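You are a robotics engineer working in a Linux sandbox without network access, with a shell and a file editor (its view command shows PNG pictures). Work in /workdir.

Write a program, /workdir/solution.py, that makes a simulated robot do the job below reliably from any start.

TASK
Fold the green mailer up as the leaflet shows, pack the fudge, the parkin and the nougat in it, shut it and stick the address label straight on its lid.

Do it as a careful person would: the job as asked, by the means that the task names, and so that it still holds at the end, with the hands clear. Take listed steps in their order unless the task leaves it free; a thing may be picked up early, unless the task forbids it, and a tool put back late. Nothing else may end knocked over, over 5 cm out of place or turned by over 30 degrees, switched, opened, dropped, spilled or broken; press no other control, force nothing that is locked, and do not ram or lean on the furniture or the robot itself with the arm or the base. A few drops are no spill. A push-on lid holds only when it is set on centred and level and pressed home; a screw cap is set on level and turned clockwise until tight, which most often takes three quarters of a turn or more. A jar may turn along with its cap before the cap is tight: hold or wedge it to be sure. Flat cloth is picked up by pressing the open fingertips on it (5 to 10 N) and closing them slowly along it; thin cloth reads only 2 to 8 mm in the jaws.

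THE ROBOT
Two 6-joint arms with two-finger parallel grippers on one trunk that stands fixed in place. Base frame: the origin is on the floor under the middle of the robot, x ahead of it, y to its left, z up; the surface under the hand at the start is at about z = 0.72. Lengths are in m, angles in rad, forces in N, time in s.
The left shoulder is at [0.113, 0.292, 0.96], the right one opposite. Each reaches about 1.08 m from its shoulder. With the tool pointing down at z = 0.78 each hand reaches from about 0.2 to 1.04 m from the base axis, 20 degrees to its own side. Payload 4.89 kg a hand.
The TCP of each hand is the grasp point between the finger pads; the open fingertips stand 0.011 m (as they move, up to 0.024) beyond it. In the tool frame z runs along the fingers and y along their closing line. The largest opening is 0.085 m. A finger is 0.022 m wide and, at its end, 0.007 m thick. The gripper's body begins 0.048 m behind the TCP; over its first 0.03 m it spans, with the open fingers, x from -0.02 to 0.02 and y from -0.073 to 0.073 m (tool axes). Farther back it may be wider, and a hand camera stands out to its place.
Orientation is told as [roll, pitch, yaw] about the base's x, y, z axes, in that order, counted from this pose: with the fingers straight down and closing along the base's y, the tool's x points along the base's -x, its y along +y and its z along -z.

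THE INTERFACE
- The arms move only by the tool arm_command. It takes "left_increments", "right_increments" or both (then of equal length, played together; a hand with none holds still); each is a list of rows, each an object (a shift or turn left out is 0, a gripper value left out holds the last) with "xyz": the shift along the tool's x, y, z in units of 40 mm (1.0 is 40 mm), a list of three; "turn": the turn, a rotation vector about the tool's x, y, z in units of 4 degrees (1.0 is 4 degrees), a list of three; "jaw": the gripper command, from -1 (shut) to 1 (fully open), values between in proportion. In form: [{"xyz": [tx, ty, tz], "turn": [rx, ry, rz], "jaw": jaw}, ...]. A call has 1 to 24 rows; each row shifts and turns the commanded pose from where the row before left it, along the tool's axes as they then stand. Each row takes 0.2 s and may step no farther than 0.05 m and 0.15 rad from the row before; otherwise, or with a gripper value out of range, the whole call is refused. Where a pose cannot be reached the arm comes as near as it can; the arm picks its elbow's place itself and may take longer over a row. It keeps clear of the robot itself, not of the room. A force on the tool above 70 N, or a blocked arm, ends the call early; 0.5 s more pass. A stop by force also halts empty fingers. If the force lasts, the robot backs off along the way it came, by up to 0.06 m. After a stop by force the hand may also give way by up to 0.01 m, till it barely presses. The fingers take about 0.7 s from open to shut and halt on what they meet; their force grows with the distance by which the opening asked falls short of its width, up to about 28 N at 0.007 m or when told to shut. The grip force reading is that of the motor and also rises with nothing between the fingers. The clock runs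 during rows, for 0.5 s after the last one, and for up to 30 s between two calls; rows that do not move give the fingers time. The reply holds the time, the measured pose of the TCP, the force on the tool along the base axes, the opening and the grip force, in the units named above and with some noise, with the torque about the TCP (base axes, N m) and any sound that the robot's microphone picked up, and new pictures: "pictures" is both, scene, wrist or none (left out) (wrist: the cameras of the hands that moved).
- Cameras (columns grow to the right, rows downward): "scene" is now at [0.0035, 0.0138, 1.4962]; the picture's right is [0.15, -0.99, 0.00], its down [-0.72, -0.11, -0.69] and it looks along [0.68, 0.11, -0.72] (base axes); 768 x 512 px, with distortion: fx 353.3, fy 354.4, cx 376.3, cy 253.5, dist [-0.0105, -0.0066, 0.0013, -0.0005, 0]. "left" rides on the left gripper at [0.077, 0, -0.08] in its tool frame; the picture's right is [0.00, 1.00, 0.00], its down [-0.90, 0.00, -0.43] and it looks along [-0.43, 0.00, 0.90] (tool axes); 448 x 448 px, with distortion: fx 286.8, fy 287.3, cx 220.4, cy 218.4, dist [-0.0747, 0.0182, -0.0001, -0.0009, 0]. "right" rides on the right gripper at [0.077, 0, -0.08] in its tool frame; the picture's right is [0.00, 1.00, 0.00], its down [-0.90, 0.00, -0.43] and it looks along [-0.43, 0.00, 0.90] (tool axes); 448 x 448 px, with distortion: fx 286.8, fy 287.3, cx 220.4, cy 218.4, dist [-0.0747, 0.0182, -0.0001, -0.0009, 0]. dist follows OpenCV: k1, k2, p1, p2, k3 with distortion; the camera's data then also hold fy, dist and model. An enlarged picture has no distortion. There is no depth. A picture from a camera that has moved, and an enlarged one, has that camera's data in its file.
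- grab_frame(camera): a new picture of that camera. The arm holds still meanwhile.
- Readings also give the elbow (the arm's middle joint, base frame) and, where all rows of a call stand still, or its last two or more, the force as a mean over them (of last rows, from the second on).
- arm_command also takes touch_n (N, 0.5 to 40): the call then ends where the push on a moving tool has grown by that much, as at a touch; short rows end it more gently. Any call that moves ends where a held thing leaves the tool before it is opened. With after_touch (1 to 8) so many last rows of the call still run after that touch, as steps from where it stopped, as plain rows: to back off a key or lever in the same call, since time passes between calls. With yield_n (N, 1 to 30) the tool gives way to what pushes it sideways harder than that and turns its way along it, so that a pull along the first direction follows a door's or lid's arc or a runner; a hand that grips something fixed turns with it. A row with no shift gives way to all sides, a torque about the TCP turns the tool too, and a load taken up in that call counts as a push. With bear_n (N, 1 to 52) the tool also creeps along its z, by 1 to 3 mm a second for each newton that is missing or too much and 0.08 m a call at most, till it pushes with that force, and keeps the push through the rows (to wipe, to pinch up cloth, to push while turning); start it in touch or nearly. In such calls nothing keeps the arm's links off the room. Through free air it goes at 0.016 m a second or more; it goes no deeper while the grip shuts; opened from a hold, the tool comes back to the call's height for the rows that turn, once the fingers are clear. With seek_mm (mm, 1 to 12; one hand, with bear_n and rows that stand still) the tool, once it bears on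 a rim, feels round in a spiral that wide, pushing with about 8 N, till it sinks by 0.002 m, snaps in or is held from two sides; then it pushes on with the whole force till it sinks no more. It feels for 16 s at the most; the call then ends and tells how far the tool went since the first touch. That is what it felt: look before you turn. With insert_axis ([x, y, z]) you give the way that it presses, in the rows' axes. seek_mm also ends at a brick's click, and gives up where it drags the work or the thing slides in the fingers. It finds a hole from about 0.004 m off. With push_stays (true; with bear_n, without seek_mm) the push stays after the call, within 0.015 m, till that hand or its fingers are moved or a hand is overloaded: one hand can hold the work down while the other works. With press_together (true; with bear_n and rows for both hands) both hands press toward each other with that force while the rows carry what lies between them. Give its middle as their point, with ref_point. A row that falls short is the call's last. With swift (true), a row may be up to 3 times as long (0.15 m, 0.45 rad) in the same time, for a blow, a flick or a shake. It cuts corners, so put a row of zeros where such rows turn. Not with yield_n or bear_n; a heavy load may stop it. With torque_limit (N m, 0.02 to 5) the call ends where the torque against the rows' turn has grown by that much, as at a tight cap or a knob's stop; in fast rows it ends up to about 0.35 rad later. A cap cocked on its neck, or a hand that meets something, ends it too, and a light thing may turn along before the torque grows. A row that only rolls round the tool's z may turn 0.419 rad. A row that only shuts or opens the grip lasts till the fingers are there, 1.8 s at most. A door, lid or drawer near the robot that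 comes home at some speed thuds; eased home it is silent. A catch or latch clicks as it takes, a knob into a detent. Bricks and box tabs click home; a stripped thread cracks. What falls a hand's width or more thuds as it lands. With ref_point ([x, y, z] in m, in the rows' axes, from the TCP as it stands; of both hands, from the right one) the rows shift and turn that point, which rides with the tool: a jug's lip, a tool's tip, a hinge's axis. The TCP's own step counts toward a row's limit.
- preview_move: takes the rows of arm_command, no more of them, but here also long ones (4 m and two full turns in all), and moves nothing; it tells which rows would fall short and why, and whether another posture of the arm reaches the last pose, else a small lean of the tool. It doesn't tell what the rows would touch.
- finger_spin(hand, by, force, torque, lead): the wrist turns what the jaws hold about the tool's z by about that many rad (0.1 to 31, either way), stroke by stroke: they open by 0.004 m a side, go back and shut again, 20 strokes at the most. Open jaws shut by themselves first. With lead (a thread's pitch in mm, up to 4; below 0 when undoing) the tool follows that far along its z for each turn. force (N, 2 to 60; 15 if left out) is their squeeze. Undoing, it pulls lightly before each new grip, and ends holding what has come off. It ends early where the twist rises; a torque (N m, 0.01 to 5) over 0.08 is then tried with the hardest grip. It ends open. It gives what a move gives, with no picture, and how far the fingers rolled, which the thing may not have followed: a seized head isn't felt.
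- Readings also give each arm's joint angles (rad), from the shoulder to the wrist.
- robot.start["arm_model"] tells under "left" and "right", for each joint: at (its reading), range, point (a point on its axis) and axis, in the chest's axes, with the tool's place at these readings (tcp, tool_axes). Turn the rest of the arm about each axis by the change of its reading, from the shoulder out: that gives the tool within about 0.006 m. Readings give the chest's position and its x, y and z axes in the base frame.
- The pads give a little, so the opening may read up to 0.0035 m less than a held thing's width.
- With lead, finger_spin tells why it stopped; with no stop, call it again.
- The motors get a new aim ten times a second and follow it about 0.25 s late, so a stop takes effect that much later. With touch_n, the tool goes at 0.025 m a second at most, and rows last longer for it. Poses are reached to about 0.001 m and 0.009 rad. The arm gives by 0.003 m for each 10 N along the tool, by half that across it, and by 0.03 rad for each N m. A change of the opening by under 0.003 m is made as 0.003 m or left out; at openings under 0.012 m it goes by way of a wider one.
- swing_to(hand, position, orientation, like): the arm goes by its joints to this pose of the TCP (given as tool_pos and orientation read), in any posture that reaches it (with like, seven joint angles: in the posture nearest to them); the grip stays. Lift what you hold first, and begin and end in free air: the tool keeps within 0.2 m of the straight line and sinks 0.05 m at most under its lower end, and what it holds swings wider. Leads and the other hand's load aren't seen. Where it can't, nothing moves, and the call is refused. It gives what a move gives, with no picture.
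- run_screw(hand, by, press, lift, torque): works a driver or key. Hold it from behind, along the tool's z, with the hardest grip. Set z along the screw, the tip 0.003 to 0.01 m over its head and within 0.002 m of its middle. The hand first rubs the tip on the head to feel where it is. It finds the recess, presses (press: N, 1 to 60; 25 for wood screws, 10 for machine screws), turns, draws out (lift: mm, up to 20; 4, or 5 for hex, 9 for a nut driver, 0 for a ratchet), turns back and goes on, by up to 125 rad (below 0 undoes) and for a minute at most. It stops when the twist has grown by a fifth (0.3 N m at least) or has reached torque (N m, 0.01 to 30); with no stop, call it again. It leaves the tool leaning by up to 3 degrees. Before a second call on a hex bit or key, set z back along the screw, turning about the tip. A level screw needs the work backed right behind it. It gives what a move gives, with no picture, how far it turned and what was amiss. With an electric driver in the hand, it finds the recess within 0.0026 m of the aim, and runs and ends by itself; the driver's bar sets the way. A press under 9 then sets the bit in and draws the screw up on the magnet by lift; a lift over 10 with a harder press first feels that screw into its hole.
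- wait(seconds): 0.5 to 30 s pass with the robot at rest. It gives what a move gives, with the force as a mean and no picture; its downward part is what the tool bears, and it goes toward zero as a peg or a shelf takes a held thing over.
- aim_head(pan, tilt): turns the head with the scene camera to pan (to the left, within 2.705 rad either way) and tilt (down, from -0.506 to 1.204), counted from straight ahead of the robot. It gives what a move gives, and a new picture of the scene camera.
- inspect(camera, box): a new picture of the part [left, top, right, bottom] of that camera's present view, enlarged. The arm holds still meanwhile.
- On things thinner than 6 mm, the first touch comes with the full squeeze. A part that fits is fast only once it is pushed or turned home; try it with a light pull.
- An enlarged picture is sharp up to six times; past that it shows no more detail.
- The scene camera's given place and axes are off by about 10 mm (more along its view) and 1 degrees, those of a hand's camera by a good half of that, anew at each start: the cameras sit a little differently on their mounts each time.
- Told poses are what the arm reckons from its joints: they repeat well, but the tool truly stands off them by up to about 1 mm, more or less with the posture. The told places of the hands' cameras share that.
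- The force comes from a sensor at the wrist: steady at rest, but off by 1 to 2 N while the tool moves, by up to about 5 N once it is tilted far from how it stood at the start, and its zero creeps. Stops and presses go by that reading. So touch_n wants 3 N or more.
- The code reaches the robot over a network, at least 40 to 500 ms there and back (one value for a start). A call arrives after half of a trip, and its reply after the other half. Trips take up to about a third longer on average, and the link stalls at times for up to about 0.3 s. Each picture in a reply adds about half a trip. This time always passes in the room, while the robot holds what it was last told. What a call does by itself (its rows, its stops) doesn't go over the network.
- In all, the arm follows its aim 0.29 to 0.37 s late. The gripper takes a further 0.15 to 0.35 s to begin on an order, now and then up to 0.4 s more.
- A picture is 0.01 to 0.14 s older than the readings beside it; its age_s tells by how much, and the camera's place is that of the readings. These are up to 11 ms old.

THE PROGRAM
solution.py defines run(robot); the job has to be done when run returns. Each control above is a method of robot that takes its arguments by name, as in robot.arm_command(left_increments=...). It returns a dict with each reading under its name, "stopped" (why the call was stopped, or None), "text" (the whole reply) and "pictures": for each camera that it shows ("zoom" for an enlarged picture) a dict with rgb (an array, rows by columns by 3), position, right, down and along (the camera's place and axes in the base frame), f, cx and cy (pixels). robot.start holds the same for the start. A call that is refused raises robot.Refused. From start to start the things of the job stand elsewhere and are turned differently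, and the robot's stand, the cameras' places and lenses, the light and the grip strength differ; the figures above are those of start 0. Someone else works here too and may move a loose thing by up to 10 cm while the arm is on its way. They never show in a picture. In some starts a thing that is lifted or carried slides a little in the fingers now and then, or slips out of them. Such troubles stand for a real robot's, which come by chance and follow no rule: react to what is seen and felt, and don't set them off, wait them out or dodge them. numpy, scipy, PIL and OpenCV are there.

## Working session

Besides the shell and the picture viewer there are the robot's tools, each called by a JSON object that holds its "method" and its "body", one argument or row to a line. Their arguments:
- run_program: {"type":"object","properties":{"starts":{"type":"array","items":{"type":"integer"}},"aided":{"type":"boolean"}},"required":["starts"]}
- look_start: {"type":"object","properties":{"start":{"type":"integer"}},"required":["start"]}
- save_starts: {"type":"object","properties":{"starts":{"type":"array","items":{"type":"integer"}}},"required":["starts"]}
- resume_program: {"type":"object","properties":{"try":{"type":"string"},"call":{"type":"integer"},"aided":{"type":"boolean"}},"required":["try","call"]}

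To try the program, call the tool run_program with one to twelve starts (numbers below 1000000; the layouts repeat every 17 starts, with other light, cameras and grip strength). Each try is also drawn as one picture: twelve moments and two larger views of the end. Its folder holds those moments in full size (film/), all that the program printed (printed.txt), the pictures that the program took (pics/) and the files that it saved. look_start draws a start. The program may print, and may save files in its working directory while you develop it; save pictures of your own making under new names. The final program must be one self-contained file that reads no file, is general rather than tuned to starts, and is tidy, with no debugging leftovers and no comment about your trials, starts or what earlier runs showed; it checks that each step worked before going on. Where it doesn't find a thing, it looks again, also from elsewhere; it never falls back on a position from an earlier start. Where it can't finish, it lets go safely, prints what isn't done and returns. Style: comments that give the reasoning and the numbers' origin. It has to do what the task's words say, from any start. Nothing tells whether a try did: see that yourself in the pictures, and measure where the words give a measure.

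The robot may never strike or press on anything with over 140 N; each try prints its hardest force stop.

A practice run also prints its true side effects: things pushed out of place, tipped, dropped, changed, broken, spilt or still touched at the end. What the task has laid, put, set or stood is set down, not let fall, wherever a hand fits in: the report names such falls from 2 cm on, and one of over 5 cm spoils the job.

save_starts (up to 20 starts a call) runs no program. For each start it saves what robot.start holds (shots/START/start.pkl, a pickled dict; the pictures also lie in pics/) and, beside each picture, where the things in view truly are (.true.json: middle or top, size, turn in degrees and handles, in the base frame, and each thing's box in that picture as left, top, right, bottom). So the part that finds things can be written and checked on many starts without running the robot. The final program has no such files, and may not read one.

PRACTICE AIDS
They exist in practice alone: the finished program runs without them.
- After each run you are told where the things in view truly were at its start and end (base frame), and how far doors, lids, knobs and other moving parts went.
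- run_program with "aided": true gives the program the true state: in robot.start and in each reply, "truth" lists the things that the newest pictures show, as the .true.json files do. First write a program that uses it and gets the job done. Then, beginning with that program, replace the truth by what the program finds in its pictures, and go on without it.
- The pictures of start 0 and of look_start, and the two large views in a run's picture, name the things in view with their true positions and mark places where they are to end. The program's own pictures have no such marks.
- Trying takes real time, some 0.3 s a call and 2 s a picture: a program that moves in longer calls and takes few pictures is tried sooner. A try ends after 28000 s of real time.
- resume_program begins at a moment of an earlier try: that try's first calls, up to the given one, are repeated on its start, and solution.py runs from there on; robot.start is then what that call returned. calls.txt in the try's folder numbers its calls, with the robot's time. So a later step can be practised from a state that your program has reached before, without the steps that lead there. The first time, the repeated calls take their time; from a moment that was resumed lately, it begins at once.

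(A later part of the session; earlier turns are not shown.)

```bash
cd /workdir; cat src/bench.py src/fold.py
```

```text
# ---------------------------------------------------------------------------
# What all steps share: looking at the mailer, holding it, trying again
# ---------------------------------------------------------------------------

CLEAR = TABLE + 140         # fingertips pass over the walls, the sweets and the feeder
PARK = {hand: tip_pose(vec(400, -520 * SIDE[hand], TABLE + 300), 0) for hand in HANDS}    # out of the camera's way
ATTEMPTS = 4


def within_reach(hand, pose):
    """The pose, drawn toward the middle of the hand's range as far as it takes."""
    way = (vec(450, -300 * SIDE[hand], 0) - pose.tcp) * (1, 1, 0)
    return next(option for option in (pose.shifted(t * way) for t in np.linspace(0, 1, 21)) if reaches(hand, option))


class Bench:
    def __init__(self, robot):
        self.arms = Arms(robot)
        self.eyes = Eyes(self.arms)
        self.box = None     # the mailer's frame
        self.folds = {}     # the angle of each crease that has been worked

    def park(self, *hands):
        away = {hand: PARK[hand] for hand in hands or HANDS if np.linalg.norm(self.arms.aim[hand].tcp - PARK[hand].tcp) > 10}
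        if away:
            self.arms.travel(away, CLEAR)

    def withdraw(self):
        for hand in HANDS:
            self.arms.let_up(hand)
        self.park()

    def look_down(self, hand, point, spin=0., height=280.):
        """A picture of the hand's camera from over this point."""
        tip = vec(*point[:2], TABLE + height)
        self.arms.travel({hand: within_reach(hand, tip_pose(tip, wrist_middle(hand, tip) + spin, OPEN))}, tip[2])
        return self.eyes.grab(hand)

    def overviews(self):
        """Pictures of the table: from the head, then from each hand in turn."""
        self.park()
        yield self.eyes.grab('scene')
        for hand in HANDS:
            view = self.look_down(hand, vec(650, -300 * SIDE[hand]), height=340)
            self.park()
            yield view

    def picture(self, box, *states):
        return self.eyes.zoom(box.to_world(np.vstack([mailer_points(folds) for folds in states])))

    def find_blank(self):
        for view in self.overviews():
            box = search_mailer(view, {})
            if box:
                box, _ = fit_mailer([view], box, {})
                if Outline(view, box, {}).agreement(12) > 0.7:    # loosely: the camera's error is not known yet
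                    return box
        raise Failed('the mailer is not to be seen')

    def calibrate(self):
        """The cameras sit up to 10 mm and 1 degree off on their mounts, and the folding
        needs 2 mm.  The flat blank is their target: a hand that sees it with its wrist
        turned both ways tells its true place, and with that the head's error."""
        for _ in range(ATTEMPTS):
            box = self.find_blank()
            views = [self.picture(box, {})]
            places = [fit_mailer(views, box, {})[0]]
            for hand in HANDS:
                for spin in (-80, 80):
                    view = self.look_down(hand, box.at(*MIDDLE), spin)
                    views.append(view)
                    places.append(fit_mailer([view], cover_mailer(view, {}, [box]), {})[0])
                self.park(hand)
            self.box, _ = fit_mailer(views, places[0], {}, apart=places)
            # If the blank was moved meanwhile, the pictures do not agree with each other.
            again, _ = fit_mailer([self.picture(box, {})], places[0], {})
            if gap_between(again, places[0]) < 1.5 and min(Outline(view, self.box, {}).agreement() for view in views) > 0.6:
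                self.eyes.errors.update({view.camera: view.error for view in views})
                return
        raise Failed('the pictures of the blank do not agree')

    def see(self, **expected):
        """Park the hands and find the mailer again: where it was, or else anywhere.
        The creases named have been worked, and should rest at these angles."""
        self.park()
        hoped = {**self.folds, **expected}
        free = {*expected, *({'front', 'back', 'lid'} & set(hoped))}
        guesses = (search_mailer(view, folds) for view in self.overviews() for folds in (hoped, self.folds))
        for guess in filter(None, chain([self.box], guesses)):
            view = self.picture(guess, hoped, self.folds)
            box, folds = fit_mailer([view], guess, hoped, free)
            for name in expected:
                folds[name] = best_fold(view, box, folds, name)
            box, folds = fit_mailer([view], box, folds, free)
            if Outline(view, box, folds).agreement() > 0.65:
                self.box, self.folds = box, folds
                return view
        raise Failed('the mailer is not to be seen')

    def check(self):
        """A glance past the arms: is the mailer still in its place?"""
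        view = self.picture(self.box, self.folds)
        box, _ = fit_mailer([view], self.box, self.folds, reaches=(6, 4, 3, 2))
        if gap_between(box, self.box) > 6 or Outline(view, box, self.folds).agreement() < 0.5:
            raise Missed('the mailer has been moved')
        self.box = box

    def achieve(self, step, done, trouble, **expected):
        """Do a step, and look whether it is done; if not, do it again."""
        for _ in range(ATTEMPTS):
            try:
                step()
                self.see(**expected)
            except Missed:
                self.withdraw()
                self.see(**{name: self.folds.get(name, 0) for name in expected})
            if done():
                return
        raise Failed(trouble)

    def come_down(self, hand, pose):
        """Come down to a pose from above, softly, in case something is in the way."""
        if self.arms.go(hand, pose, touch_n=7.):
            raise Missed('the hand met something')

    def onto_mailer(self, hand, pose):
        """Go over the pose, see that the mailer has not been moved, and come down."""
        self.arms.travel({hand: raised(hand, pose, max(CLEAR - 40, pose.tip[2] + 30))}, CLEAR)
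        self.check()
        self.come_down(hand, pose)

    def pin(self, hand, pose, force):
        self.onto_mailer(hand, pose.shifted(10 * UP))
        if not self.arms.press(hand, force):
            raise Missed('the mailer was not under the hand')
        self.check()

    def slide(self, hand, spot, by, force):
        """Press on a thing at this spot and draw it along the table.  The fingers lean
        the way that it goes, as far as they must to reach."""
        poses = (tip_pose(spot, wrist_yaw(hand, spot, heading(by)), 0, lean, heading(by), -UP) for lean in range(0, 51, 10))
        pose = next((pose for pose in poses if reaches(hand, pose.shifted(60 * UP), pose.shifted(-20 * UP))), None)
        if pose is None:
            raise Failed('a thing lies out of reach')
        self.arms.travel({hand: pose.shifted(40 * UP)}, CLEAR)
        if self.arms.feel(hand, -44 * UP):
            pressed = self.arms.aim[hand].shifted(-force / 2 * UP)
            self.arms.go(hand, pressed, pressed.shifted(by), step=8)
        self.arms.let_up(hand)


# ---------------------------------------------------------------------------
# Folding the tray
# ---------------------------------------------------------------------------

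PRY = 56.                   # opening of the jaws that raise a flap
# A crease sets slowly: held for 8 s, it springs back to 0.6 of its bend.  Front and
# back wall can be bent until their ears meet the side flaps, and then rest at 80 degrees.
DWELL = 8.
WALL_BEND, EAR_BEND, WING_BEND, TUCK_BEND = 143., 148., 165., 85.


class Flap:
    """All that hangs on one crease of the base, taken as one stiff panel."""

    def __init__(self, box, facing, distance, length, mirror=1):
        self.heading, self.mirror = box.yaw + facing, mirror
        self.out, self.along = level(self.heading), level(self.heading + 90 * mirror)
        self.crease = box.origin + distance * self.out + CARD / 2 * UP
        self.length = length
        self.pried = min(22., length / 6)    # how high its edge is lifted by friction

    def point(self, radius, angle, along):
        """A point on its outer face when it is raised by angle."""
        ray, normal = (cos(a) * self.out + sin(a) * UP for a in (angle, angle - 90))
        return self.crease + along * self.along + radius * ray + CARD / 2 * normal

    def pusher(self, point, yaw, lean=0.):
        """Fingers side by side along the crease, leaning outward, with the middle
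        of their tips' inner edge at point."""
        return tip_pose(point, yaw, PRY, lean, self.heading, corner=-self.out)

    def prier(self, point, yaw, finger, skew, roll):
        """Open fingers with the outer corner of one (+1 or -1 along the crease) at
        point; skew turns finger +1 ahead of the other, and roll raises it."""
        return tip_pose(point, yaw + skew * self.mirror, PRY, roll, self.heading - 90 * self.mirror,
                        corner=finger * self.along - self.out)

    def sweep(self, along, yaw, angles, lean):
        """Poses that push it through these angles.  While it is flatter than the
        fingers, its free edge rides on their side, held by friction and so by a
        squeeze along the card, until the push is steeper than the friction angle
        of 30 degrees.  Later the tips push on its face, and low down, where they
        bend no other crease."""
        poses = []
        for angle in angles:
            tilt = min(lean, angle / 3)
            depth = np.interp(angle, (10, 50), (self.pried - 2, 12))
            squeeze = np.interp(self.length * sin(angle), (30, 70), (2, 0.5))
            if angle < 90 - tilt:
                point = self.point(self.length - squeeze, angle, along) - depth * (sin(tilt) * self.out + cos(tilt) * UP)
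            else:
                radius = self.length - squeeze - depth
                point = self.point(np.interp(angle, (100, 130), (radius, min(radius, 95))), angle, along)
            poses.append(self.pusher(point, yaw, tilt))
        return poses

    def bend(self, along, yaw, angles, lean):
        radius = min(self.length - 12.5, 95)
        return [self.pusher(self.point(radius, angle, along), yaw, lean) for angle in angles]


def front_flap(box, mirror):
    return Flap(box, -90, HALF_DEPTH, 72.6, mirror)


def back_flap(box):
    return Flap(box, 90, HALF_DEPTH, 264.)


def side_flap(box, side):
    return Flap(box, 90 - 90 * side, HALF_LENGTH, 152., side)


def plan_front(box):
    """Of the ways to pin the base and raise the front wall, that which leaves most
    room between the arms: (room, hand, mirror, yaw, the other hand's pose).  The
    finger that pries keeps clear of the thumb notch, and the pin is in line with it."""
    plans = []
    for hand, mirror, flip, spin, away in product(HANDS, (-1, 1), (0, 180), (0, 90, 180, 270), (45, 90, 135)):
        other, flap, spot = OTHER[hand], front_flap(box, mirror), box.at(22 * mirror, 28, CARD)
        pin = tip_pose(spot, wrist_yaw(other, spot, box.yaw + spin), 0, 15, box.yaw + away)
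        yaw = wrist_yaw(hand, box.origin, flap.heading + flip)
        poses = [flap.prier(flap.point(flap.length + 12, 0, 25), yaw, 1, 6, roll) for roll in (0, 10)]
        gap = min(arm_gap(**{hand: pose, other: pin}) for pose in poses + flap.sweep(-10, yaw, (20, 70, 110, WALL_BEND), 15))
        if reaches(other, pin.shifted(60 * UP)) and reaches(hand, poses[0].shifted(60 * UP)):
            plans.append((gap, hand, mirror, yaw, pin))
    return max(plans, key=lambda plan: plan[0], default=(-1e3,))


def handle(box, yaw, opening=0.):
    """The grip on the raised front wall, below its thumb notch."""
    return tip_pose(box.at(0, -HALF_DEPTH, 32), yaw).jaws(opening)


class Folder(Bench):
    def pry(self, hand, flap, along, yaw, squeeze):
        """Get a finger below the edge of a flap that lies flat, and return the flap's
        angle then.  No fingertip fits under the card, so one finger is pressed against
        the edge and lifts it by friction while the other stays down on the table,
        ready to take over."""
        arms, half, lift = self.arms, PRY / 2 + FINGER, flap.pried
        corner = flap.point(flap.length + 9, 0, along + half)
        start = flap.prier(corner, yaw, 1, 6, 0)
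        arms.travel({hand: start.shifted(25 * UP)}, CLEAR)
        if not arms.feel(hand, -31 * UP) or arms.measured(hand).tip[2] > TABLE + 6:
            raise Missed('the fingers did not find the table')
        floor = arms.measured(hand).tip[2]
        arms.go(hand, arms.aim[hand].shifted(3 * UP), arms.aim[hand].at_height(floor + 0.1))
        free = arms.force(hand)
        while (arms.force(hand) - free) @ flap.out < 3:     # a touch that builds up no force was a rub on the table
            beyond = (arms.aim[hand].tcp - start.tcp) @ flap.out + 20
            if beyond < 1 or not arms.feel(hand, -beyond * flap.out, 4, 1):
                raise Missed("the fingers did not find the card's edge")
            edge = corner + arms.aim[hand].tcp - start.tcp
            arms.go(hand, arms.aim[hand].shifted(-squeeze * flap.out))
        flap.crease = flap.crease + ((edge - corner) @ flap.out + 9) * flap.out

        def held(height):
            return edge + height * UP - (squeeze + height ** 2 / (2 * flap.length)) * flap.out
        roll = np.degrees(np.arcsin((lift - 1) / (2 * half)))
        low = held(lift) - 2 * half * cos(roll) * flap.along - (lift - 1) * UP
        arms.go(hand, *[flap.prier(held(t * lift), yaw, 1, 6, t * roll) for t in steps(0, 1, 2.5 / lift)[1:]])
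        arms.go(hand, flap.prier(held(lift), yaw, 1, 0, roll), flap.prier(low, yaw, -1, -6, roll), swing=3)
        return np.degrees(np.arcsin((lift + 8) / flap.length))

    def take_up(self, hand, flap, angle, along, yaw, lean, squeeze=3.):
        """Get the fingers behind a flap that rests at this angle, and return its angle then."""
        if flap.length * sin(angle) < flap.pried + 8:
            angle = self.pry(hand, flap, along, yaw, squeeze)
            self.arms.go(hand, *flap.sweep(along, yaw, [angle], lean), swing=3)
        else:
            pose, = flap.sweep(along, yaw, [angle], lean)
            self.arms.travel({hand: pose.shifted(30 * flap.out)}, max(CLEAR, pose.tip[2] + 40))
            self.arms.go(hand, pose, step=10)
        return angle

    def set_wall(self, hand, flap, angle, along, yaw, lean):
        """Bend a wall well past upright, let its crease set, and ease it back."""
        self.arms.go(hand, *flap.sweep(along, yaw, steps(angle, WALL_BEND, 3 if flap.length > 100 else 6), lean))
        self.arms.call('wait', seconds=DWELL)
        back = flap.bend(along, yaw, steps(WALL_BEND, 70, 10), lean)
        self.arms.go(hand, *back, back[-1].shifted(lean * 2 * flap.out))

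    def raise_front(self):
        gap, *plan = plan_front(self.box)
        if gap < 10:
            raise Missed('the front wall is out of reach')
        hand, mirror, yaw, pin = plan
        self.pin(OTHER[hand], pin, 45)      # the card slides unless the pin's friction outdoes the squeeze
        flap = front_flap(self.box, mirror)
        angle = self.take_up(hand, flap, self.folds.get('front', 0), -10, yaw, 15, squeeze=4)
        self.set_wall(hand, flap, angle, -10, yaw, 15)
        self.arms.let_up(OTHER[hand])

    def drag(self, room, goal):
        """Take the mailer by its front wall and slide it to the goal."""
        for _, way in islice(room.ways(self.box, goal), 400):
            middle = way[len(way) // 2]
            for hand, flip in product(sorted(HANDS, key=lambda hand: SIDE[hand] * middle.origin[1]), (0, 180)):
                offset = wrist_yaw(hand, middle.origin, middle.yaw + flip) - middle.yaw
                poses = [handle(at, at.yaw + offset) for at in (self.box, *way)]
                if all(abs(pose.yaw - wrist_middle(hand, pose.tcp)) < 160 and reaches(hand, pose.shifted(50 * UP)) for pose in poses):
                    self.onto_mailer(hand, poses[0].jaws(60))
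                    self.arms.jaws(hand, 0)
                    held = self.arms.opening(hand) > 1
                    stopped = not held or self.arms.go(hand, *poses[1:], step=20, swing=4)
                    self.arms.jaws(hand, 60)
                    tcp, yaw = self.arms.aim[hand].tcp, self.arms.aim[hand].yaw - offset
                    self.box = Frame(Frame(vec(*tcp[:2], TABLE), yaw).at(0, HALF_DEPTH), wrap(yaw))
                    if stopped:
                        raise Missed('the front wall slipped from the fingers')
                    return
        raise Failed('no hand can slide the mailer to a free place')

    def raise_back(self):
        """The back wall is raised by the far edge of the tuck.  The lid comes down over
        the base when it is bent, so the pin stands on the left flap."""
        spot = self.box.at(-158, -22, CARD)
        self.pin('left', tip_pose(spot, wrist_yaw('left', spot, self.box.yaw), 0, 35, self.box.yaw + 180, -UP), 30)
        flap, yaw = back_flap(self.box), self.box.yaw + 270
        angle = self.take_up('right', flap, self.folds.get('back', 0), 10, yaw, 30)
        self.set_wall('right', flap, angle, 10, yaw, 30)
        self.arms.go('right', tip_pose(self.box.at(320, 170, 130), 90))     # round the lid's wing
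        self.arms.let_up('left')

    def face(self, name, folds, x, y):
        """Where a spot of the blank lies on a panel's outer face, and the face's normal."""
        point, beyond = self.box.to_world(placed(name, folds, np.array([(x, y, -CARD / 2), (x, y, -CARD / 2 - 1)])))
        return point, beyond - point

    def against(self, name, angle, spot, lean, toward):
        """Shut fingers with their tips against the outer face of a panel that is folded by
        angle, at this spot of the blank; they lean toward a heading in the mailer's frame."""
        point, normal = self.face(name, {**self.folds, name: angle}, *spot)
        pose = tip_pose(point, self.box.yaw - SQUARE, 0, lean, self.box.yaw + toward)
        return pose.shifted(abs(normal @ pose.axes[:, :2]) @ (11, FINGER) * normal)

    def pin_base(self, hand):
        side = SIDE[hand]
        spot = self.box.at(45 * side, -2, CARD)
        self.pin(hand, tip_pose(spot, self.box.yaw + 90 + 90 * side, 0, 8, self.box.yaw + 90 - 90 * side), 25)

    def fold_ears(self, hand):
        """Turn in the ears on this hand's side.  At the back the fingers lean far out
        at first, to pass under the lid's wing."""
        arms, side = self.arms, SIDE[hand]
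        self.pin_base(OTHER[hand])
        for wall, end in (('front', -1), ('back', 1)):
            name = f'{hand} {wall} ear'

            def pose(angle):
                lean, swung = (np.interp(angle, (0, 45, 90, 150), knots) for knots in ((57, 55, 38, 20), (-20, 0, 20, 25)))
                if wall == 'front':
                    lean, swung = 15, -40 + angle / 2.5
                return self.against(name, angle, (144 * side, 88 * end), lean, 90 - side * (90 + end * swung))
            if self.folds.get(name, 0) < 72:
                start = pose(0).shifted(self.box.way(0, 14 * end))
                arms.travel({hand: start.shifted(self.box.way(60 * side, 0, 45))}, TABLE + 100)
                arms.go(hand, start, *map(pose, steps(0, EAR_BEND, 8)))
                arms.call('wait', seconds=DWELL)
                arms.go(hand, *map(pose, steps(EAR_BEND, 70, 15)), pose(70).shifted(self.box.way(90 * side, 0, 70)))
        arms.let_up(OTHER[hand])

    def rolled(self, side, angle, radius):
        """A point on an inner wall that is rolled in by angle while the outer wall
        stands upright.  Of the two creases at the top the outer one gives first."""
        hand, top = HANDS[side > 0], min(90, 0.7 * angle)
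        folds = {hand + ' outer': 90, hand + ' top': top, hand + ' inner': angle - top}
        return self.face(hand + ' inner', folds, side * (183 + radius), -20)[0]

    def straddle(self, side, angle, gap=0.5):
        """Jaws across a side wall: one fingertip on the inner wall, which is rolled
        in by angle, the other outside the outer wall.  An open finger curls up when
        it is pushed end on, so the hand leans to take the push on its pad."""
        out = self.box.way(side, 0)
        lean = np.interp(angle, (90, 120, 150), (25, 18, 0))
        inner = self.rolled(side, angle, 63)
        opening = (HALF_LENGTH + CARD / 2 + gap - (inner - self.box.origin) @ out) / cos(lean)
        middle = inner + opening / 2 * (cos(lean) * out - sin(lean) * UP)
        return tip_pose(middle, self.box.yaw + 90, opening, lean, heading(out))

    def draw_walls_up(self, hand):
        """Hold the front and the back wall upright with one hand: its open fingers
        press on the tops of two ears and drag them toward each other."""
        arms, side = self.arms, SIDE[hand]

        def pose(z, opening):
            return tip_pose(self.box.at(102 * side, -1, z), self.box.yaw + 90 + 90 * side, opening)
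        arms.travel({hand: pose(86, OPEN)}, CLEAR)
        if not arms.feel(hand, -16 * UP):
            raise Missed('the ears were not under the hand')
        top = arms.measured(hand).tip[2] - TABLE
        arms.go(hand, *[pose(top - 3 + t * (68 - top), OPEN - 33 * t) for t in np.linspace(0, 1, 9)])
        arms.hold_down(hand, 14)

    def fold_side(self, hand):
        """Raise a side wall, roll its inner half in over the ears, and push its tabs
        into the slots.  The roll jams on the ears unless front and back wall stand
        upright; for the first side the other hand has to hold them so."""
        arms, side, other = self.arms, SIDE[hand], OTHER[hand]
        first = other not in self.locked
        self.pin_base(other)
        flap, yaw = side_flap(self.box, side), self.box.yaw + 90 + 90 * side
        angle = self.take_up(hand, flap, self.folds.get(hand + ' outer', 0), -20, yaw, 15)
        self.box = Frame(self.box.origin + flap.crease - side_flap(self.box, side).crease, self.box.yaw)
        if first:       # crease it and lay it back, so that it does not push the unpinned mailer away
            arms.go(hand, *flap.sweep(-20, yaw, [*steps(angle, 55, 4), *steps(55, 27, 5)], 15))
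            arms.let_up(other)
            self.draw_walls_up(other)
        arms.go(hand, *flap.sweep(-20, yaw, steps(30 if first else angle, 88, 4), 15))
        arms.go(hand, *[flap.pusher(self.rolled(side, a, 60), yaw, 15 - a / 4) for a in steps(0, 60, 8)])
        # A quarter turn about the finger that lies on the card brings the jaws across the wall.
        arms.go(hand, *[tip_pose(self.rolled(side, 60 + spin / 7.5, 62)
                                 + (11 * cos(spin) + (PRY / 2 + spin / 6.4 + FINGER) * sin(spin)) * flap.out,
                                 yaw - side * spin, PRY + spin / 3.2) for spin in steps(0, 90, 7.5)[1:]])
        arms.go(hand, self.straddle(side, 84, 5), step=5, swing=4)
        if first:
            arms.insist(other, arms.aim[other].at_height(TABLE + 72))
        roll = [self.straddle(side, a, np.interp(a, (100, 145), (3, 0.5))) for a in (100, 115, 130, 145, 160, 170)]
        for pose in roll:
            arms.insist(hand, pose, step=4, swing=3)
        home = self.straddle(side, 180).jaws(0).shifted(2 * UP - 0.7 * flap.out)
        arms.sounds.clear()
        for depth in (0, 10, 13, 16):
            arms.insist(hand, home.shifted(-depth * UP), step=2)
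        if arms.sounds.count('click') >= 2:
            self.locked.add(hand)
        for pose in (home.shifted(-6 * UP), *roll[::-1]):
            arms.insist(hand, pose, step=10)
        arms.let_up(other)
```

```bash
cd /workdir; cat src/lid.py src/pack.py src/main.py
```

```text
    # -- the lid ------------------------------------------------------------

    def pin_wall(self, hand):
        side = SIDE[hand]
        spot = self.box.at(109 * side, -25, 76)
        self.pin(hand, tip_pose(spot, self.box.yaw + 90 + 90 * side, 0, 18, self.box.yaw + 90 - 90 * side), 18)

    def fold_wing(self, hand):
        arms, side = self.arms, SIDE[hand]

        def pose(angle):
            lean, swung = (np.interp(angle, (0, 45, 90, 170), knots) for knots in ((55, 55, 45, 40), (-25, 5, 30, 60)))
            return self.against(hand + ' wing', angle, (136 * side, 178), lean, 90 - side * (90 + swung))
        self.pin_wall(OTHER[hand])
        start = pose(0).shifted(self.box.way(0, 16))
        arms.travel({hand: start.shifted(self.box.way(80 * side, 0, 20))}, CLEAR)
        arms.go(hand, start, *map(pose, steps(0, WING_BEND, 8)))
        arms.call('wait', seconds=DWELL)
        arms.go(hand, *map(pose, steps(WING_BEND, 75, 15)), pose(75).shifted(self.box.way(90 * side, -30, 30)))
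        arms.let_up(OTHER[hand])

    def crease_tuck(self):
        """Take the tuck from beyond its free edge and bend it toward the front."""
        arms, now = self.arms, self.folds.get('tuck', 0)

        def grip(tuck, opening=0.):
            point = self.box.to_world(placed('tuck', {**self.folds, 'tuck': tuck}, vec(30, 302, 0)))
            lean = self.folds['back'] + self.folds['lid'] + tuck - 90
            return tip_pose(point, self.box.yaw + 180, 0, lean, self.box.yaw - 90).jaws(opening)

        def beyond(pose):
            return pose.shifted(-60 * pose.axes[:, 2])
        self.pin_wall('left')
        arms.travel({'right': beyond(grip(now, OPEN))}, TABLE + 300)
        arms.go('right', grip(now, OPEN))
        arms.jaws('right', 0)
        arms.go('right', *map(grip, steps(now, TUCK_BEND, 5)))
        arms.call('wait', seconds=5)
        arms.go('right', *map(grip, steps(TUCK_BEND, 50, 5)))
        arms.jaws('right', 50)
        arms.go('right', beyond(arms.aim['right']))
        arms.let_up('left')

    def astride(self, lid, tuck, gap=0.):
        """Open fingers astride the tuck's crease, one tip on the lid, one on the tuck."""
        folds = {**self.folds, 'lid': lid, 'tuck': tuck}
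        rear, rear_normal = self.face('lid', folds, 30, 232)
        front, front_normal = self.face('tuck', folds, 30, 301)
        span = rear + gap * rear_normal - front - gap * front_normal
        lean = np.degrees(np.arcsin(span[2] / np.linalg.norm(span)))
        return tip_pose(front + gap * front_normal + span / 2, self.box.yaw + 180, np.linalg.norm(span), lean, self.box.yaw - 90)

    def on_lid(self, lid, lean, opening):
        """The rear fingertip's inner edge on the lid."""
        point, _ = self.face('lid', {**self.folds, 'lid': lid}, 30, 232)
        across = cos(lean) * self.box.way(0, -1) - sin(lean) * UP
        return tip_pose(point + opening / 2 * across, self.box.yaw + 180, opening, lean, self.box.yaw - 90)

    def shut_lid(self):
        """One finger brings the lid down while the other curls the tuck in, until its edge
        is behind the front wall.  Then the first finger alone presses the lid home."""
        arms = self.arms
        self.pin_wall('left')
        start = self.astride(self.folds['lid'] + 4, self.folds['tuck'], 6)
        arms.travel({'right': start.shifted(-70 * start.axes[:, 2] + 30 * UP)}, TABLE + 300)
        arms.go('right', start)
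        for lid, tuck in ((5, 50), (12, 65), (20, 80), (30, 95), (40, 106), (50, 106), (58, 106), (64, 106), (70, 104)):
            if lid > self.folds['lid']:
                arms.insist('right', self.astride(lid, tuck), step=5, swing=3)
        for lid, lean, opening in ((70, 35, 56), (72, 15, 56), (75, -5, 56), (78, -15, 50), (80, -15, 0), (84, -8, 0), (92, 0, 0)):
            arms.insist('right', self.on_lid(lid, lean, opening), step=4, swing=4)
        arms.call('wait', seconds=DWELL)
        arms.go('right', arms.aim['right'].at_height(CLEAR), step=10)
        arms.let_up('left')


# ---------------------------------------------------------------------------
# The sweets and the label, and the job as a whole
# ---------------------------------------------------------------------------

LID_TOP = 75.
LABEL_SHIFT = 18.           # the leaflet shows the label this far right of the lid's middle
# The label is pinched at a corner, where it peels off most easily.  The hand comes in
# 32 degrees from level; any flatter, and the forearm would meet the table.
LABEL_DIP = 32.


def sweet_grip(sweet, name, yaw):
    """The left hand's grip: tips 3 mm up, and 12 mm off the middle toward the camera,
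    so that the gripper's body stays clear of the open lid."""
    return tip_pose(sweet.origin + 3 * UP - 12 * level(yaw), yaw, SWEETS[name][1])


def label_grip(label, flip, back=15., opening=0.):
    """The right hand's grip on the label's near right corner, or drawn back from it."""
    tip = label.at(36, -15.3 - back * cos(LABEL_DIP), back * sin(LABEL_DIP))
    return tip_pose(tip, label.yaw + flip, 0, 90 - LABEL_DIP, label.yaw - 90).jaws(opening)


def lies_on(frames, sweet, name, margin):
    """Whether the flat blank, at any of these frames, comes within margin of the sweet."""
    points = sweet.to_world(np.array(list(product(*[np.linspace(-1, 1, 9) * (size / 2 + margin) for size in SWEETS[name]], [0]))))
    return any((panel_at(frame.to_local(points)) >= 0).any() for frame in frames)


class Job(Folder):
    def __init__(self, robot):
        super().__init__(robot)
        self.locked = set()     # the sides whose tabs have clicked home
        self.packed = []

    # -- the sweets ---------------------------------------------------------

    def find_sweet(self, name):
        for view in self.overviews():
            for guess in patches(view, wrapper_mask(view, name), TABLE + SWEET_HEIGHT / 2):
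                sweet = find_sweet(self.eyes.zoom(guess[None], 90), name, self.floor_at(guess))
                if sweet:
                    return sweet
        raise Failed(f'the {name} is not to be seen')

    def floor_at(self, point):
        """The height of what a sweet lies on at this point."""
        x, y, _ = abs(self.box.to_local(point))
        if x < 35 and y < 45:
            return TABLE + CARD + SWEET_HEIGHT * len(self.packed)
        return TABLE + CARD * (x < HALF_LENGTH and y < HALF_DEPTH)

    def pick(self, name, sweet):
        """Grip a sweet across its width and lift it a little."""
        arms, width = self.arms, SWEETS[name][1]
        for _ in range(ATTEMPTS):
            yaw = wrist_yaw('left', sweet.origin, sweet.yaw, 180)
            grip = sweet_grip(sweet, name, yaw)
            if not reaches('left', grip, grip.shifted(60 * UP)):
                self.slide('left', sweet.origin + SWEET_HEIGHT * UP, 130 * unit((PARK['left'].tcp - sweet.origin) * (1, 1, 0)), 8)
                raise Missed('it had to be drawn nearer')
            arms.travel({'left': raised('left', grip.jaws(OPEN), CLEAR)}, CLEAR)
            before, sweet = sweet, find_sweet(self.eyes.grab('left'), name, sweet.origin[2])
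            if sweet is None:
                raise Missed('it is no longer there')
            if np.linalg.norm(sweet.origin - before.origin) < 15:
                break
        grip = sweet_grip(sweet, name, yaw + wrap(sweet.yaw - yaw, 180))
        arms.go('left', grip.jaws(width + 18).shifted(40 * UP))
        self.come_down('left', grip.jaws(width + 18))
        arms.jaws('left', width - 5)
        if abs(arms.opening('left') - width + 1) > 3 or arms.go('left', arms.aim['left'].shifted(12 * UP), step=10):
            arms.jaws('left', width + 18)
            raise Missed('the grip did not take')

    def carry(self, name, *poses):
        arms, width = self.arms, SWEETS[name][1]
        if arms.go('left', *[pose.jaws(width - 5) for pose in poses], step=25, swing=6) or arms.opening('left') < width - 4:
            raise Missed('it slipped from the fingers')

    def set_down(self, name, pose):
        self.carry(name, pose.shifted(8 * UP))
        self.arms.feel('left', -11 * UP, 3, 1)
        self.arms.jaws('left', SWEETS[name][1] + 12)
        self.arms.go('left', self.arms.aim['left'].shifted(30 * UP))

    def move_aside(self, name, sweet, goal):
        """Lay a sweet on a free spot of the table, well left of the goal."""
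        room = Room(self.eyes.grab('scene'), self.box)
        spots = np.array([(x, y, TABLE) for x in range(400, 780, 20) for y in range(int(goal.origin[1]) + 330, 700, 20)])
        spot = spots[np.argmax(np.minimum(room.at(spots, room.to_anything), 90) - np.linalg.norm(spots - sweet.origin, axis=1) / 20)]
        self.pick(name, sweet)
        put = sweet_grip(Frame(spot, 0), name, wrist_yaw('left', spot, self.arms.aim['left'].yaw, 180))
        self.carry(name, self.arms.aim['left'].at_height(TABLE + 30), put.at_height(TABLE + 30))
        self.set_down(name, put)

    def pack(self, name):
        """The sweets are stacked in the middle, where neither the wings nor the tuck meet them."""
        arms = self.arms
        for _ in range(ATTEMPTS + 2):
            try:
                self.pick(name, self.find_sweet(name))
                yaw, floor = self.box.yaw + 90, CARD + SWEET_HEIGHT * len(self.packed)
                if abs(self.box.to_local(arms.aim['left'].tip)[0]) > HALF_LENGTH:
                    # Low over the table, so that it has no fall to speak of if it slips.
                    beside = tip_pose(self.box.at(-200, -20, 30), yaw)
                    self.carry(name, arms.aim['left'].at_height(TABLE + 30), beside, beside.at_height(TABLE + 90))
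                self.carry(name, arms.aim['left'].at_height(TABLE + 90))
                self.follow_box(name)
                place = Frame(self.box.at(0, 4, floor), self.box.yaw + 90)
                put = sweet_grip(place, name, place.yaw)
                self.carry(name, put.at_height(TABLE + 90))
                held = find_sweet(self.eyes.grab('left'), name, TABLE + 87)
                if held:    # it may have slid in the fingers
                    put = put.shifted(np.clip(place.to_local(held.origin)[0], -20, 20) * -level(place.yaw))
                self.set_down(name, put)
                arms.go('left', put.at_height(TABLE + 90).jaws(OPEN), put.at_height(CLEAR).shifted(self.box.way(0, -14)).jaws(OPEN))
                sweet = find_sweet(self.eyes.grab('left'), name, place.origin[2])
                arms.go('left', arms.aim['left'].shifted(self.box.way(-200, -20)))
                if sweet and (abs(place.to_local(sweet.origin)[:2]) < (9, 15)).all() and abs(wrap(sweet.yaw - place.yaw, 180)) < 10:
                    self.packed.append(name)
                    return
            except Missed:
                self.withdraw()
                self.see()
        raise Failed(f'the {name} is not in the mailer')

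    def follow_box(self, name):
        """With a sweet in the hand, make sure where the mailer is."""
        try:
            self.check()
        except Missed:
            self.set_down(name, self.arms.aim['left'].at_height(TABLE + 3))
            raise

    # -- the label ----------------------------------------------------------

    def find_label(self):
        for view in self.overviews():
            for guess in patches(view, label_mask(view), FEEDER_TOP):
                label = find_label(self.eyes.zoom(guess[None], 90))
                if label:
                    return label
        raise Failed('the label is not to be seen')

    def peel_label(self, place):
        """Take the label off the feeder; returns the grip's flip."""
        arms, label = self.arms, self.find_label()
        flip = next((flip for flip in (180, 0) if reaches('right', *[
            label_grip(at, flip, back).shifted(z * UP) for at in (label, place) for back in (15, 55) for z in (0, 80)])), None)
        if flip is None:
            raise Failed('the label is out of reach')
        for _ in range(ATTEMPTS):
            arms.travel({'right': label_grip(label, flip, 70, OPEN).shifted(70 * UP)}, TABLE + 200)
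            before, label = label, find_label(self.eyes.grab('right'))
            if label is None:
                raise Missed('it is no longer there')
            if gap_between(label, before) < 15:
                break
        arms.go('right', label_grip(label, flip, 55, 50))
        arms.settle('right')
        self.come_down('right', label_grip(label, flip, 15, 50))
        arms.jaws('right', 0)
        grip = arms.aim['right']
        if arms.opening('right') > 0.2:
            arms.insist('right', grip.shifted(14 * UP))     # one quick lift frees it
            if arms.force('right')[2] > -6:
                arms.insist('right', grip.shifted(80 * UP), step=20)
                return flip
            arms.insist('right', grip)
        arms.jaws('right', 50)
        arms.go('right', label_grip(label, flip, 70, 50))
        raise Missed('it did not come off')

    def lay_label(self, place, flip):
        """The label sticks where it first lies flat, so it is lowered just once.  Until
        then only its far edge slides on the lid, and it can be put straight."""
        arms = self.arms
        arms.insist('right', label_grip(place, flip).shifted(80 * UP), step=20, swing=4)
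        arms.settle('right')
        arms.insist('right', label_grip(place, flip).shifted(20 * UP), step=5)
        self.eyes.zoom(place.origin[None], 110)
        arms.insist('right', label_grip(place, flip), step=5)
        arms.travel({'left': tip_pose(place.at(-8, 18, 25), place.yaw, 0, 20, place.yaw + 180)}, CLEAR)
        arms.go('left', arms.aim['left'].shifted(-15 * UP))
        arms.press('left', 6)
        arms.jaws('right', 12)
        arms.insist('right', label_grip(place, flip, 55, 12), step=5)
        arms.let_up('left')
        self.park('right')
        for x, y in product((-33, 0, 33), (31, 0, -31)):
            arms.go('left', tip_pose(place.at(x, y, 6), place.yaw + 90))
            arms.feel('left', -14 * UP, 6)
            arms.go('left', arms.aim['left'].at_height(place.origin[2] + 8))

    def stick_label(self):
        for _ in range(ATTEMPTS):
            place = Frame(self.box.at(LABEL_SHIFT, 0, LID_TOP), self.box.yaw)
            try:
                flip = self.peel_label(place)
                break
            except Missed:
                self.withdraw()
                self.see()
        else:
            raise Failed('the label does not come off the feeder')
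        self.lay_label(place, flip)
        view = self.see()
        label = find_label(view, place.origin[2])
        if label is None or gap_between(label, place) > 12:
            raise Failed('the label is not straight on the lid')

    # -- the job ------------------------------------------------------------

    def workplace(self):
        """Where the mailer is folded: square in front of the robot, and as far left as
        it takes to give the right hand room beside the feeder."""
        room = Room(self.eyes.grab('scene'), self.box)
        beside = np.array(list(product(range(100, 320, 10), range(-100, 200, 10), [0])))
        goals = [Frame(vec(max(480, room.front + 80), y, TABLE), SQUARE) for y in range(0, 151, 10)]
        return max(goals, key=lambda goal: min(room.at(goal.to_world(beside)).min(), 20))

    def make_room(self):
        """Clear the workplace and the way to it of sweets, and bring the front wall within reach."""
        self.goal = self.workplace()
        for _ in range(3 * ATTEMPTS):
            room = Room(self.eyes.grab('scene'), self.box)
            _, way = next(room.ways(self.box, self.goal))
            sweets = {name: self.find_sweet(name) for name in SWEETS}
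            hindering = ([name for name in SWEETS if lies_on([self.goal], sweets[name], name, 30)]
                         or [name for name in SWEETS if lies_on(way, sweets[name], name, -3)])
            try:
                if hindering:
                    self.move_aside(hindering[0], sweets[hindering[0]], self.goal)
                elif 'front' not in self.folds and plan_front(self.box)[0] < 10:
                    middle = self.box.at(*MIDDLE)
                    self.slide(HANDS[int(middle[1] < 0)], middle + CARD * UP, room.shift_nearer(self.box, self.goal), 20)
                else:
                    return room
            except Missed:
                self.withdraw()
            self.see()
        raise Failed('there is no room to fold the mailer')

    def front_wall(self):
        self.achieve(lambda: (self.make_room(), self.raise_front()), lambda: self.folds['front'] > 72,
                     'the front wall does not stay up', front=82)

    def square_up(self):
        self.achieve(lambda: self.drag(self.make_room(), self.goal), lambda: gap_between(self.box, self.goal) < 15,
                     'the mailer does not follow the hand')

    def back_wall(self):
        self.achieve(self.raise_back, lambda: self.folds['back'] > 68, 'the back wall does not stay up', back=80, lid=0)

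    def ears(self, hand):
        ears = {f'{hand} {wall} ear': 85 for wall in ('front', 'back')}
        self.achieve(lambda: self.fold_ears(hand), lambda: min(self.folds[name] for name in ears) > 72,
                     'an ear does not stay in', **ears)

    def side_wall(self, hand):
        self.achieve(lambda: self.fold_side(hand), lambda: hand in self.locked, 'a side wall does not lock',
                     **{hand + ' outer': 90, hand + ' top': 83, hand + ' inner': 97})
        self.folds.update({f'{hand} {wall} ear': 90 for wall in ('front', 'back')})

    def wing(self, hand):
        self.achieve(lambda: self.fold_wing(hand), lambda: self.folds[hand + ' wing'] > 88, 'a wing does not stay in',
                     **{hand + ' wing': 97})

    def tuck(self):
        self.achieve(self.crease_tuck, lambda: self.folds['tuck'] > 35, 'the tuck does not stay bent', tuck=48)

    def lid(self):
        self.achieve(self.shut_lid, lambda: self.folds['lid'] > 84, 'the lid does not stay shut', lid=90, tuck=90)

    def steps(self):
        return [('finding the mailer', self.calibrate),
                ('the front wall', self.front_wall),
                ('turning the mailer', self.square_up),
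                ('the back wall', self.back_wall),
                *[(f'the {hand} ears', partial(self.ears, hand)) for hand in HANDS],
                *[(f'the {hand} side', partial(self.side_wall, hand)) for hand in HANDS[::-1]],
                *[(f'packing the {name}', partial(self.pack, name)) for name in SWEETS],
                *[(f'the {hand} wing', partial(self.wing, hand)) for hand in HANDS],
                ('the tuck', self.tuck),
                ('shutting the lid', self.lid),
                ('the label', self.stick_label)]


def run(robot):
    job = Job(robot)
    to_do = job.steps()
    try:
        while to_do:
            to_do[0][1]()
            to_do.pop(0)
    except (Failed, robot.Refused) as trouble:
        print(f'Stopped: {trouble}.  Not done: ' + ', '.join(name for name, _ in to_do) + '.')
        job.withdraw()
```

```bash
cd /workdir; cat src/dev.py src/exp.py; cat tmp/vt.py; ls runs | tail -20; nproc; free -g; df -h /workdir | tail -1
```

```text
# ======================= dev only =======================
import pickle,os,sys,traceback
np.set_printoptions(suppress=True,linewidth=200)
def log(*a):
    with open('log.txt','a') as f: print(*a,file=f)
def short(n): return n.replace('green mailer ','').replace('green ','')
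def truth(g): return {short(t['name']):t for t in g.reading.get('truth',[])}
def tframe(t): return Frame(vec(t['centre'][0]*1000,t['centre'][1]*1000,720),t['yaw'])
def where():
    f=sys._getframe(2); names=[]
    while f:
        n=f.f_code.co_name
        if not n.startswith(('_','<')) and n not in('call','move','go','run','achieve','wrapped'): names.append(n)
        f=f.f_back
        if n=='run': break
    return '<'.join(names[:3])
_call=Arms.call
JOB=[None]
def _c(s,name,**k):
    s.n=getattr(s,'n',0)+1
    r=_call(s,name,**k)
    s.known={**getattr(s,'known',{}),**truth(s)}
    for l in r['text'].split('\n'):
        if name not in('inspect','grab_frame') and l and not l.startswith(('t:','left_','right_','chest','head','truth','left joints','right joints')) and 'changed by as much' not in l: log(f'   [{s.n}]>',l[:250])
    if name in('inspect','grab_frame'):
        cam=k['camera']; pic=r['pictures']['zoom' if name=='inspect' else cam]
        os.makedirs('snaps',exist_ok=True); j=JOB[0]
        pickle.dump({'pic':pic,'camera':cam,'truth':dict(s.known),'errors':dict(j.eyes.errors),'wood':j.eyes.woods.get(cam),'box':j.box and (j.box.origin,j.box.yaw),'folds':dict(j.folds),'t':s.reading['t']},open(f'snaps/{s.n:03d}_{where().replace("<","-")}_{cam}.pkl','wb'))
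    return r
Arms.call=_c
def state(g,b):
    T=truth(g); o=' '.join(f"{''.join(w[0] for w in n.split())}={t['now']:.0f}" for n,t in sorted(T.items()) if 'now' in t and abs(t['now'])>1.5)
    if 'mailer' in T and b: o+=f" box={np.round(b.to_local(vec(*T['mailer']['centre'])*1000))},{T['mailer']['yaw']-b.yaw:.1f},{T['mailer']['tilt']}"
    return o
_play=Arms._play
def _p(g,part,options):
    r=_play(g,part,options); b=JOB[0].box or Frame(vec(0,0,720),0); B=turn(b.yaw*UP)
    o=f'[{g.n} {g.reading["t"]:.0f}s] {where()}{" STOP" if r else ""}'
    for h in part:
        m=g.measured(h); o+=f' |{h[0]} {np.round(b.to_local(m.tip),1)} e={np.round((m.tcp-g.aim[h].tcp)@B,1)} F={np.round(g.force(h)@B,1)} o={g.opening(h):.1f}'
    log(' '.join((o+' '+state(g,JOB[0].box)).split())); return r
Arms._play=_p
def traced(owner,name,show):
    f=getattr(owner,name) if owner else globals()[name]
    def wrapped(*a,**k):
        try: r=f(*a,**k)
        except (Missed,Failed) as e: log(f'!! {name}: {type(e).__name__} {e}'); raise
        log(f'** [{JOB[0].arms.n}] {name}:',show(r,*a)); return r
    if owner: setattr(owner,name,wrapped)
    else: globals()[name]=wrapped
def fr(f): return f and f'{f.origin.round(1)} {f.yaw:.1f}'
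def vs(f,n):
    t=JOB[0].arms.known.get(n)
    return fr(f), f and t and f'true-found {(vec(*t["centre"])*1000-f.origin).round(1)} {wrap(t["yaw"]-f.yaw,180):.1f} tilt {t["tilt"]}'
def seen(j): return vs(j.box,'mailer'),{''.join(w[0] for w in n.split()):round(float(a)) for n,a in j.folds.items()},state(j.arms,None)
traced(Bench,'see',lambda v,j:(round(Outline(v,j.box,j.folds).agreement(),2),seen(j)))
traced(Bench,'check',lambda v,j:vs(j.box,'mailer'))
traced(Bench,'calibrate',lambda v,j:(vs(j.box,'mailer'),{c:e.round(2) for c,e in j.eyes.errors.items()}))
traced(None,'find_sweet',lambda f,v,n,*z:(n,v.camera,vs(f,n)))
traced(None,'find_label',lambda f,v,*z:(v.camera,vs(f,'address label')))
traced(None,'plan_front',lambda p,b:p[:4])
traced(Job,'workplace',lambda f,j:fr(f))
for _n in('pry','pick','carry','peel_label','drag','come_down'): traced(Job,_n,lambda r,*a:r if isinstance(r,(int,float)) else '')
_init=Missed.__init__
def _i(s,*a): log('!! Missed:',*a); _init(s,*a)
Missed.__init__=_i
KEEP=('box','folds','locked','packed','goal')
def flat(x):
    if isinstance(x,(Frame,Pose,View)): return ('@obj',type(x).__name__,flat(x.__dict__))
    if isinstance(x,dict): return {k:flat(v) for k,v in x.items()}
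    return x
def unflat(x):
    if isinstance(x,tuple) and len(x)==3 and isinstance(x[0],str) and x[0]=='@obj':
        o=object.__new__(globals()[x[1]]); o.__dict__.update(unflat(x[2])); return o
    if isinstance(x,dict): return {k:unflat(v) for k,v in x.items()}
    return x
def save(job,k):
    g=job.arms; g.call('wait',seconds=0.5)
    eyes={a:v for a,v in job.eyes.__dict__.items() if a!='arms'}; sc=eyes['scene']=unflat(flat(eyes['scene']))
    for a in('red','blue','light','green','screened'): sc.__dict__.pop(a,0)
    state=flat({'job':{a:getattr(job,a) for a in KEEP if hasattr(job,a)},'eyes':eyes,'aim':g.aim,'stage':k,'n':g.n,'known':g.known})
    pickle.dump({'t':g.reading['t'],'pos':g.reading['left_tool_pos'],'state':state},open(f'stage_{k:02d}_call{g.n}.pkl','wb'))
def run(robot):
    if robot.start['t']>1: Eyes.__init__=lambda s,a:setattr(s,'arms',a)
    job=JOB[0]=Job(robot); g=job.arms; g.n=0; g.known=truth(g); first=0; base=0
    if robot.start['t']>1:
        import glob
        for p in sorted(glob.glob('/workdir/runs/*/stage_*.pkl'),reverse=True):
            d=pickle.load(open(p,'rb'))
            if abs(d['t']-robot.start['t'])<1e-3 and np.allclose(d['pos'],robot.start['left_tool_pos'],atol=3e-4): break
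        else: raise SystemExit('no saved stage')
        d=unflat(d['state']); job.__dict__.update(d['job']); job.eyes.__dict__.update(d['eyes']); g.aim=d['aim']; first=d['stage']; g.n=d['n']; g.known=d['known']
        log('resumed',p)
    try:
        for k,(name,step) in list(enumerate(job.steps()))[first:LAST]:
            if k>first: save(job,k)
            log(f'===== {k} {name} (call {g.n}, {g.reading["t"]:.0f}s)'); step()
        save(job,k+1); log('===== DONE',g.n,g.reading['t'])
    except Exception as e:
        log('===== FAILED',traceback.format_exc()[-700:]); print('FAILED',repr(e))
LAST=99
import pickle,cv2,numpy as np,json,sys,time
sys.path.insert(0,'/workdir')
from solution import *
NAMES={'front wall':'front','back wall':'back','lid':'lid','tuck flap':'tuck'}
for h in HANDS: NAMES.update({f'{h} outer wall':f'{h} outer',f'{h} wall top':f'{h} top',f'{h} inner wall':f'{h} inner',f'{h} front ear':f'{h} front ear',f'{h} back ear':f'{h} back ear',f'{h} lid wing':f'{h} wing'})
def tfolds(T): return {NAMES[n]:t['now'] for n,t in T.items() if n in NAMES}
def tfr(t): return Frame(vec(t['centre'][0]*1000,t['centre'][1]*1000,720),t['yaw'])
def draw(pic,v,box,folds,k=1):
    rgb=pic['rgb']
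    if 'dist' in pic: rgb=cv2.undistort(rgb,np.array([[pic['f'],0,pic['cx']],[0,pic['fy'],pic['cy']],[0,0,1]]),np.array(pic['dist']),None,np.array([[pic['f'],0,pic['cx']],[0,pic['f'],pic['cy']],[0,0,1]]))
    im=cv2.resize(rgb[:,:,::-1],None,fx=k,fy=k,interpolation=cv2.INTER_CUBIC)
    o=Outline(v,box,folds); m=o.matched()
    for p,c,n,f in zip(o.pixels,m,o.normals,o.off if len(m) else []):
        q=(p+.5)*k-.5
        cv2.circle(im,tuple(np.int32(q*16)),20,(255,255,0) if c>.5 else (0,0,255),-1,cv2.LINE_AA,4)
        if c>.5: cv2.line(im,tuple(np.int32(q*16)),tuple(np.int32((q+n*f*k*8)*16)),(255,255,255),1,cv2.LINE_AA,4)
    return im
def grid(ims,n,w,path='/workdir/tmp/a.png'):
    h=max(int(i.shape[0]*w/i.shape[1]) for i in ims); out=[]
    for i in ims:
        r=cv2.resize(i,(w,int(i.shape[0]*w/i.shape[1])),interpolation=cv2.INTER_AREA); c=np.zeros((h,w,3),np.uint8); c[:len(r)]=r; out.append(c)
    while len(out)%n: out.append(out[0]*0)
    cv2.imwrite(path,np.vstack([np.hstack(out[i:i+n]) for i in range(0,len(out),n)]))
040_start16
041_start16
042_start0
043_start16
044_start16
045_start0
046_start0
047_start0
049_start18
049_start22
049_start23
050_start18
050_start22
050_start23
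051_start17
051_start18
051_start22
051_start23
051_start27
051_start30
2
               total        used        free      shared  buff/cache   available
Mem:               3           0           3           0           0           3
Swap:              0           0           0
/dev/vda        252G  2.6G   79G   4% /
```

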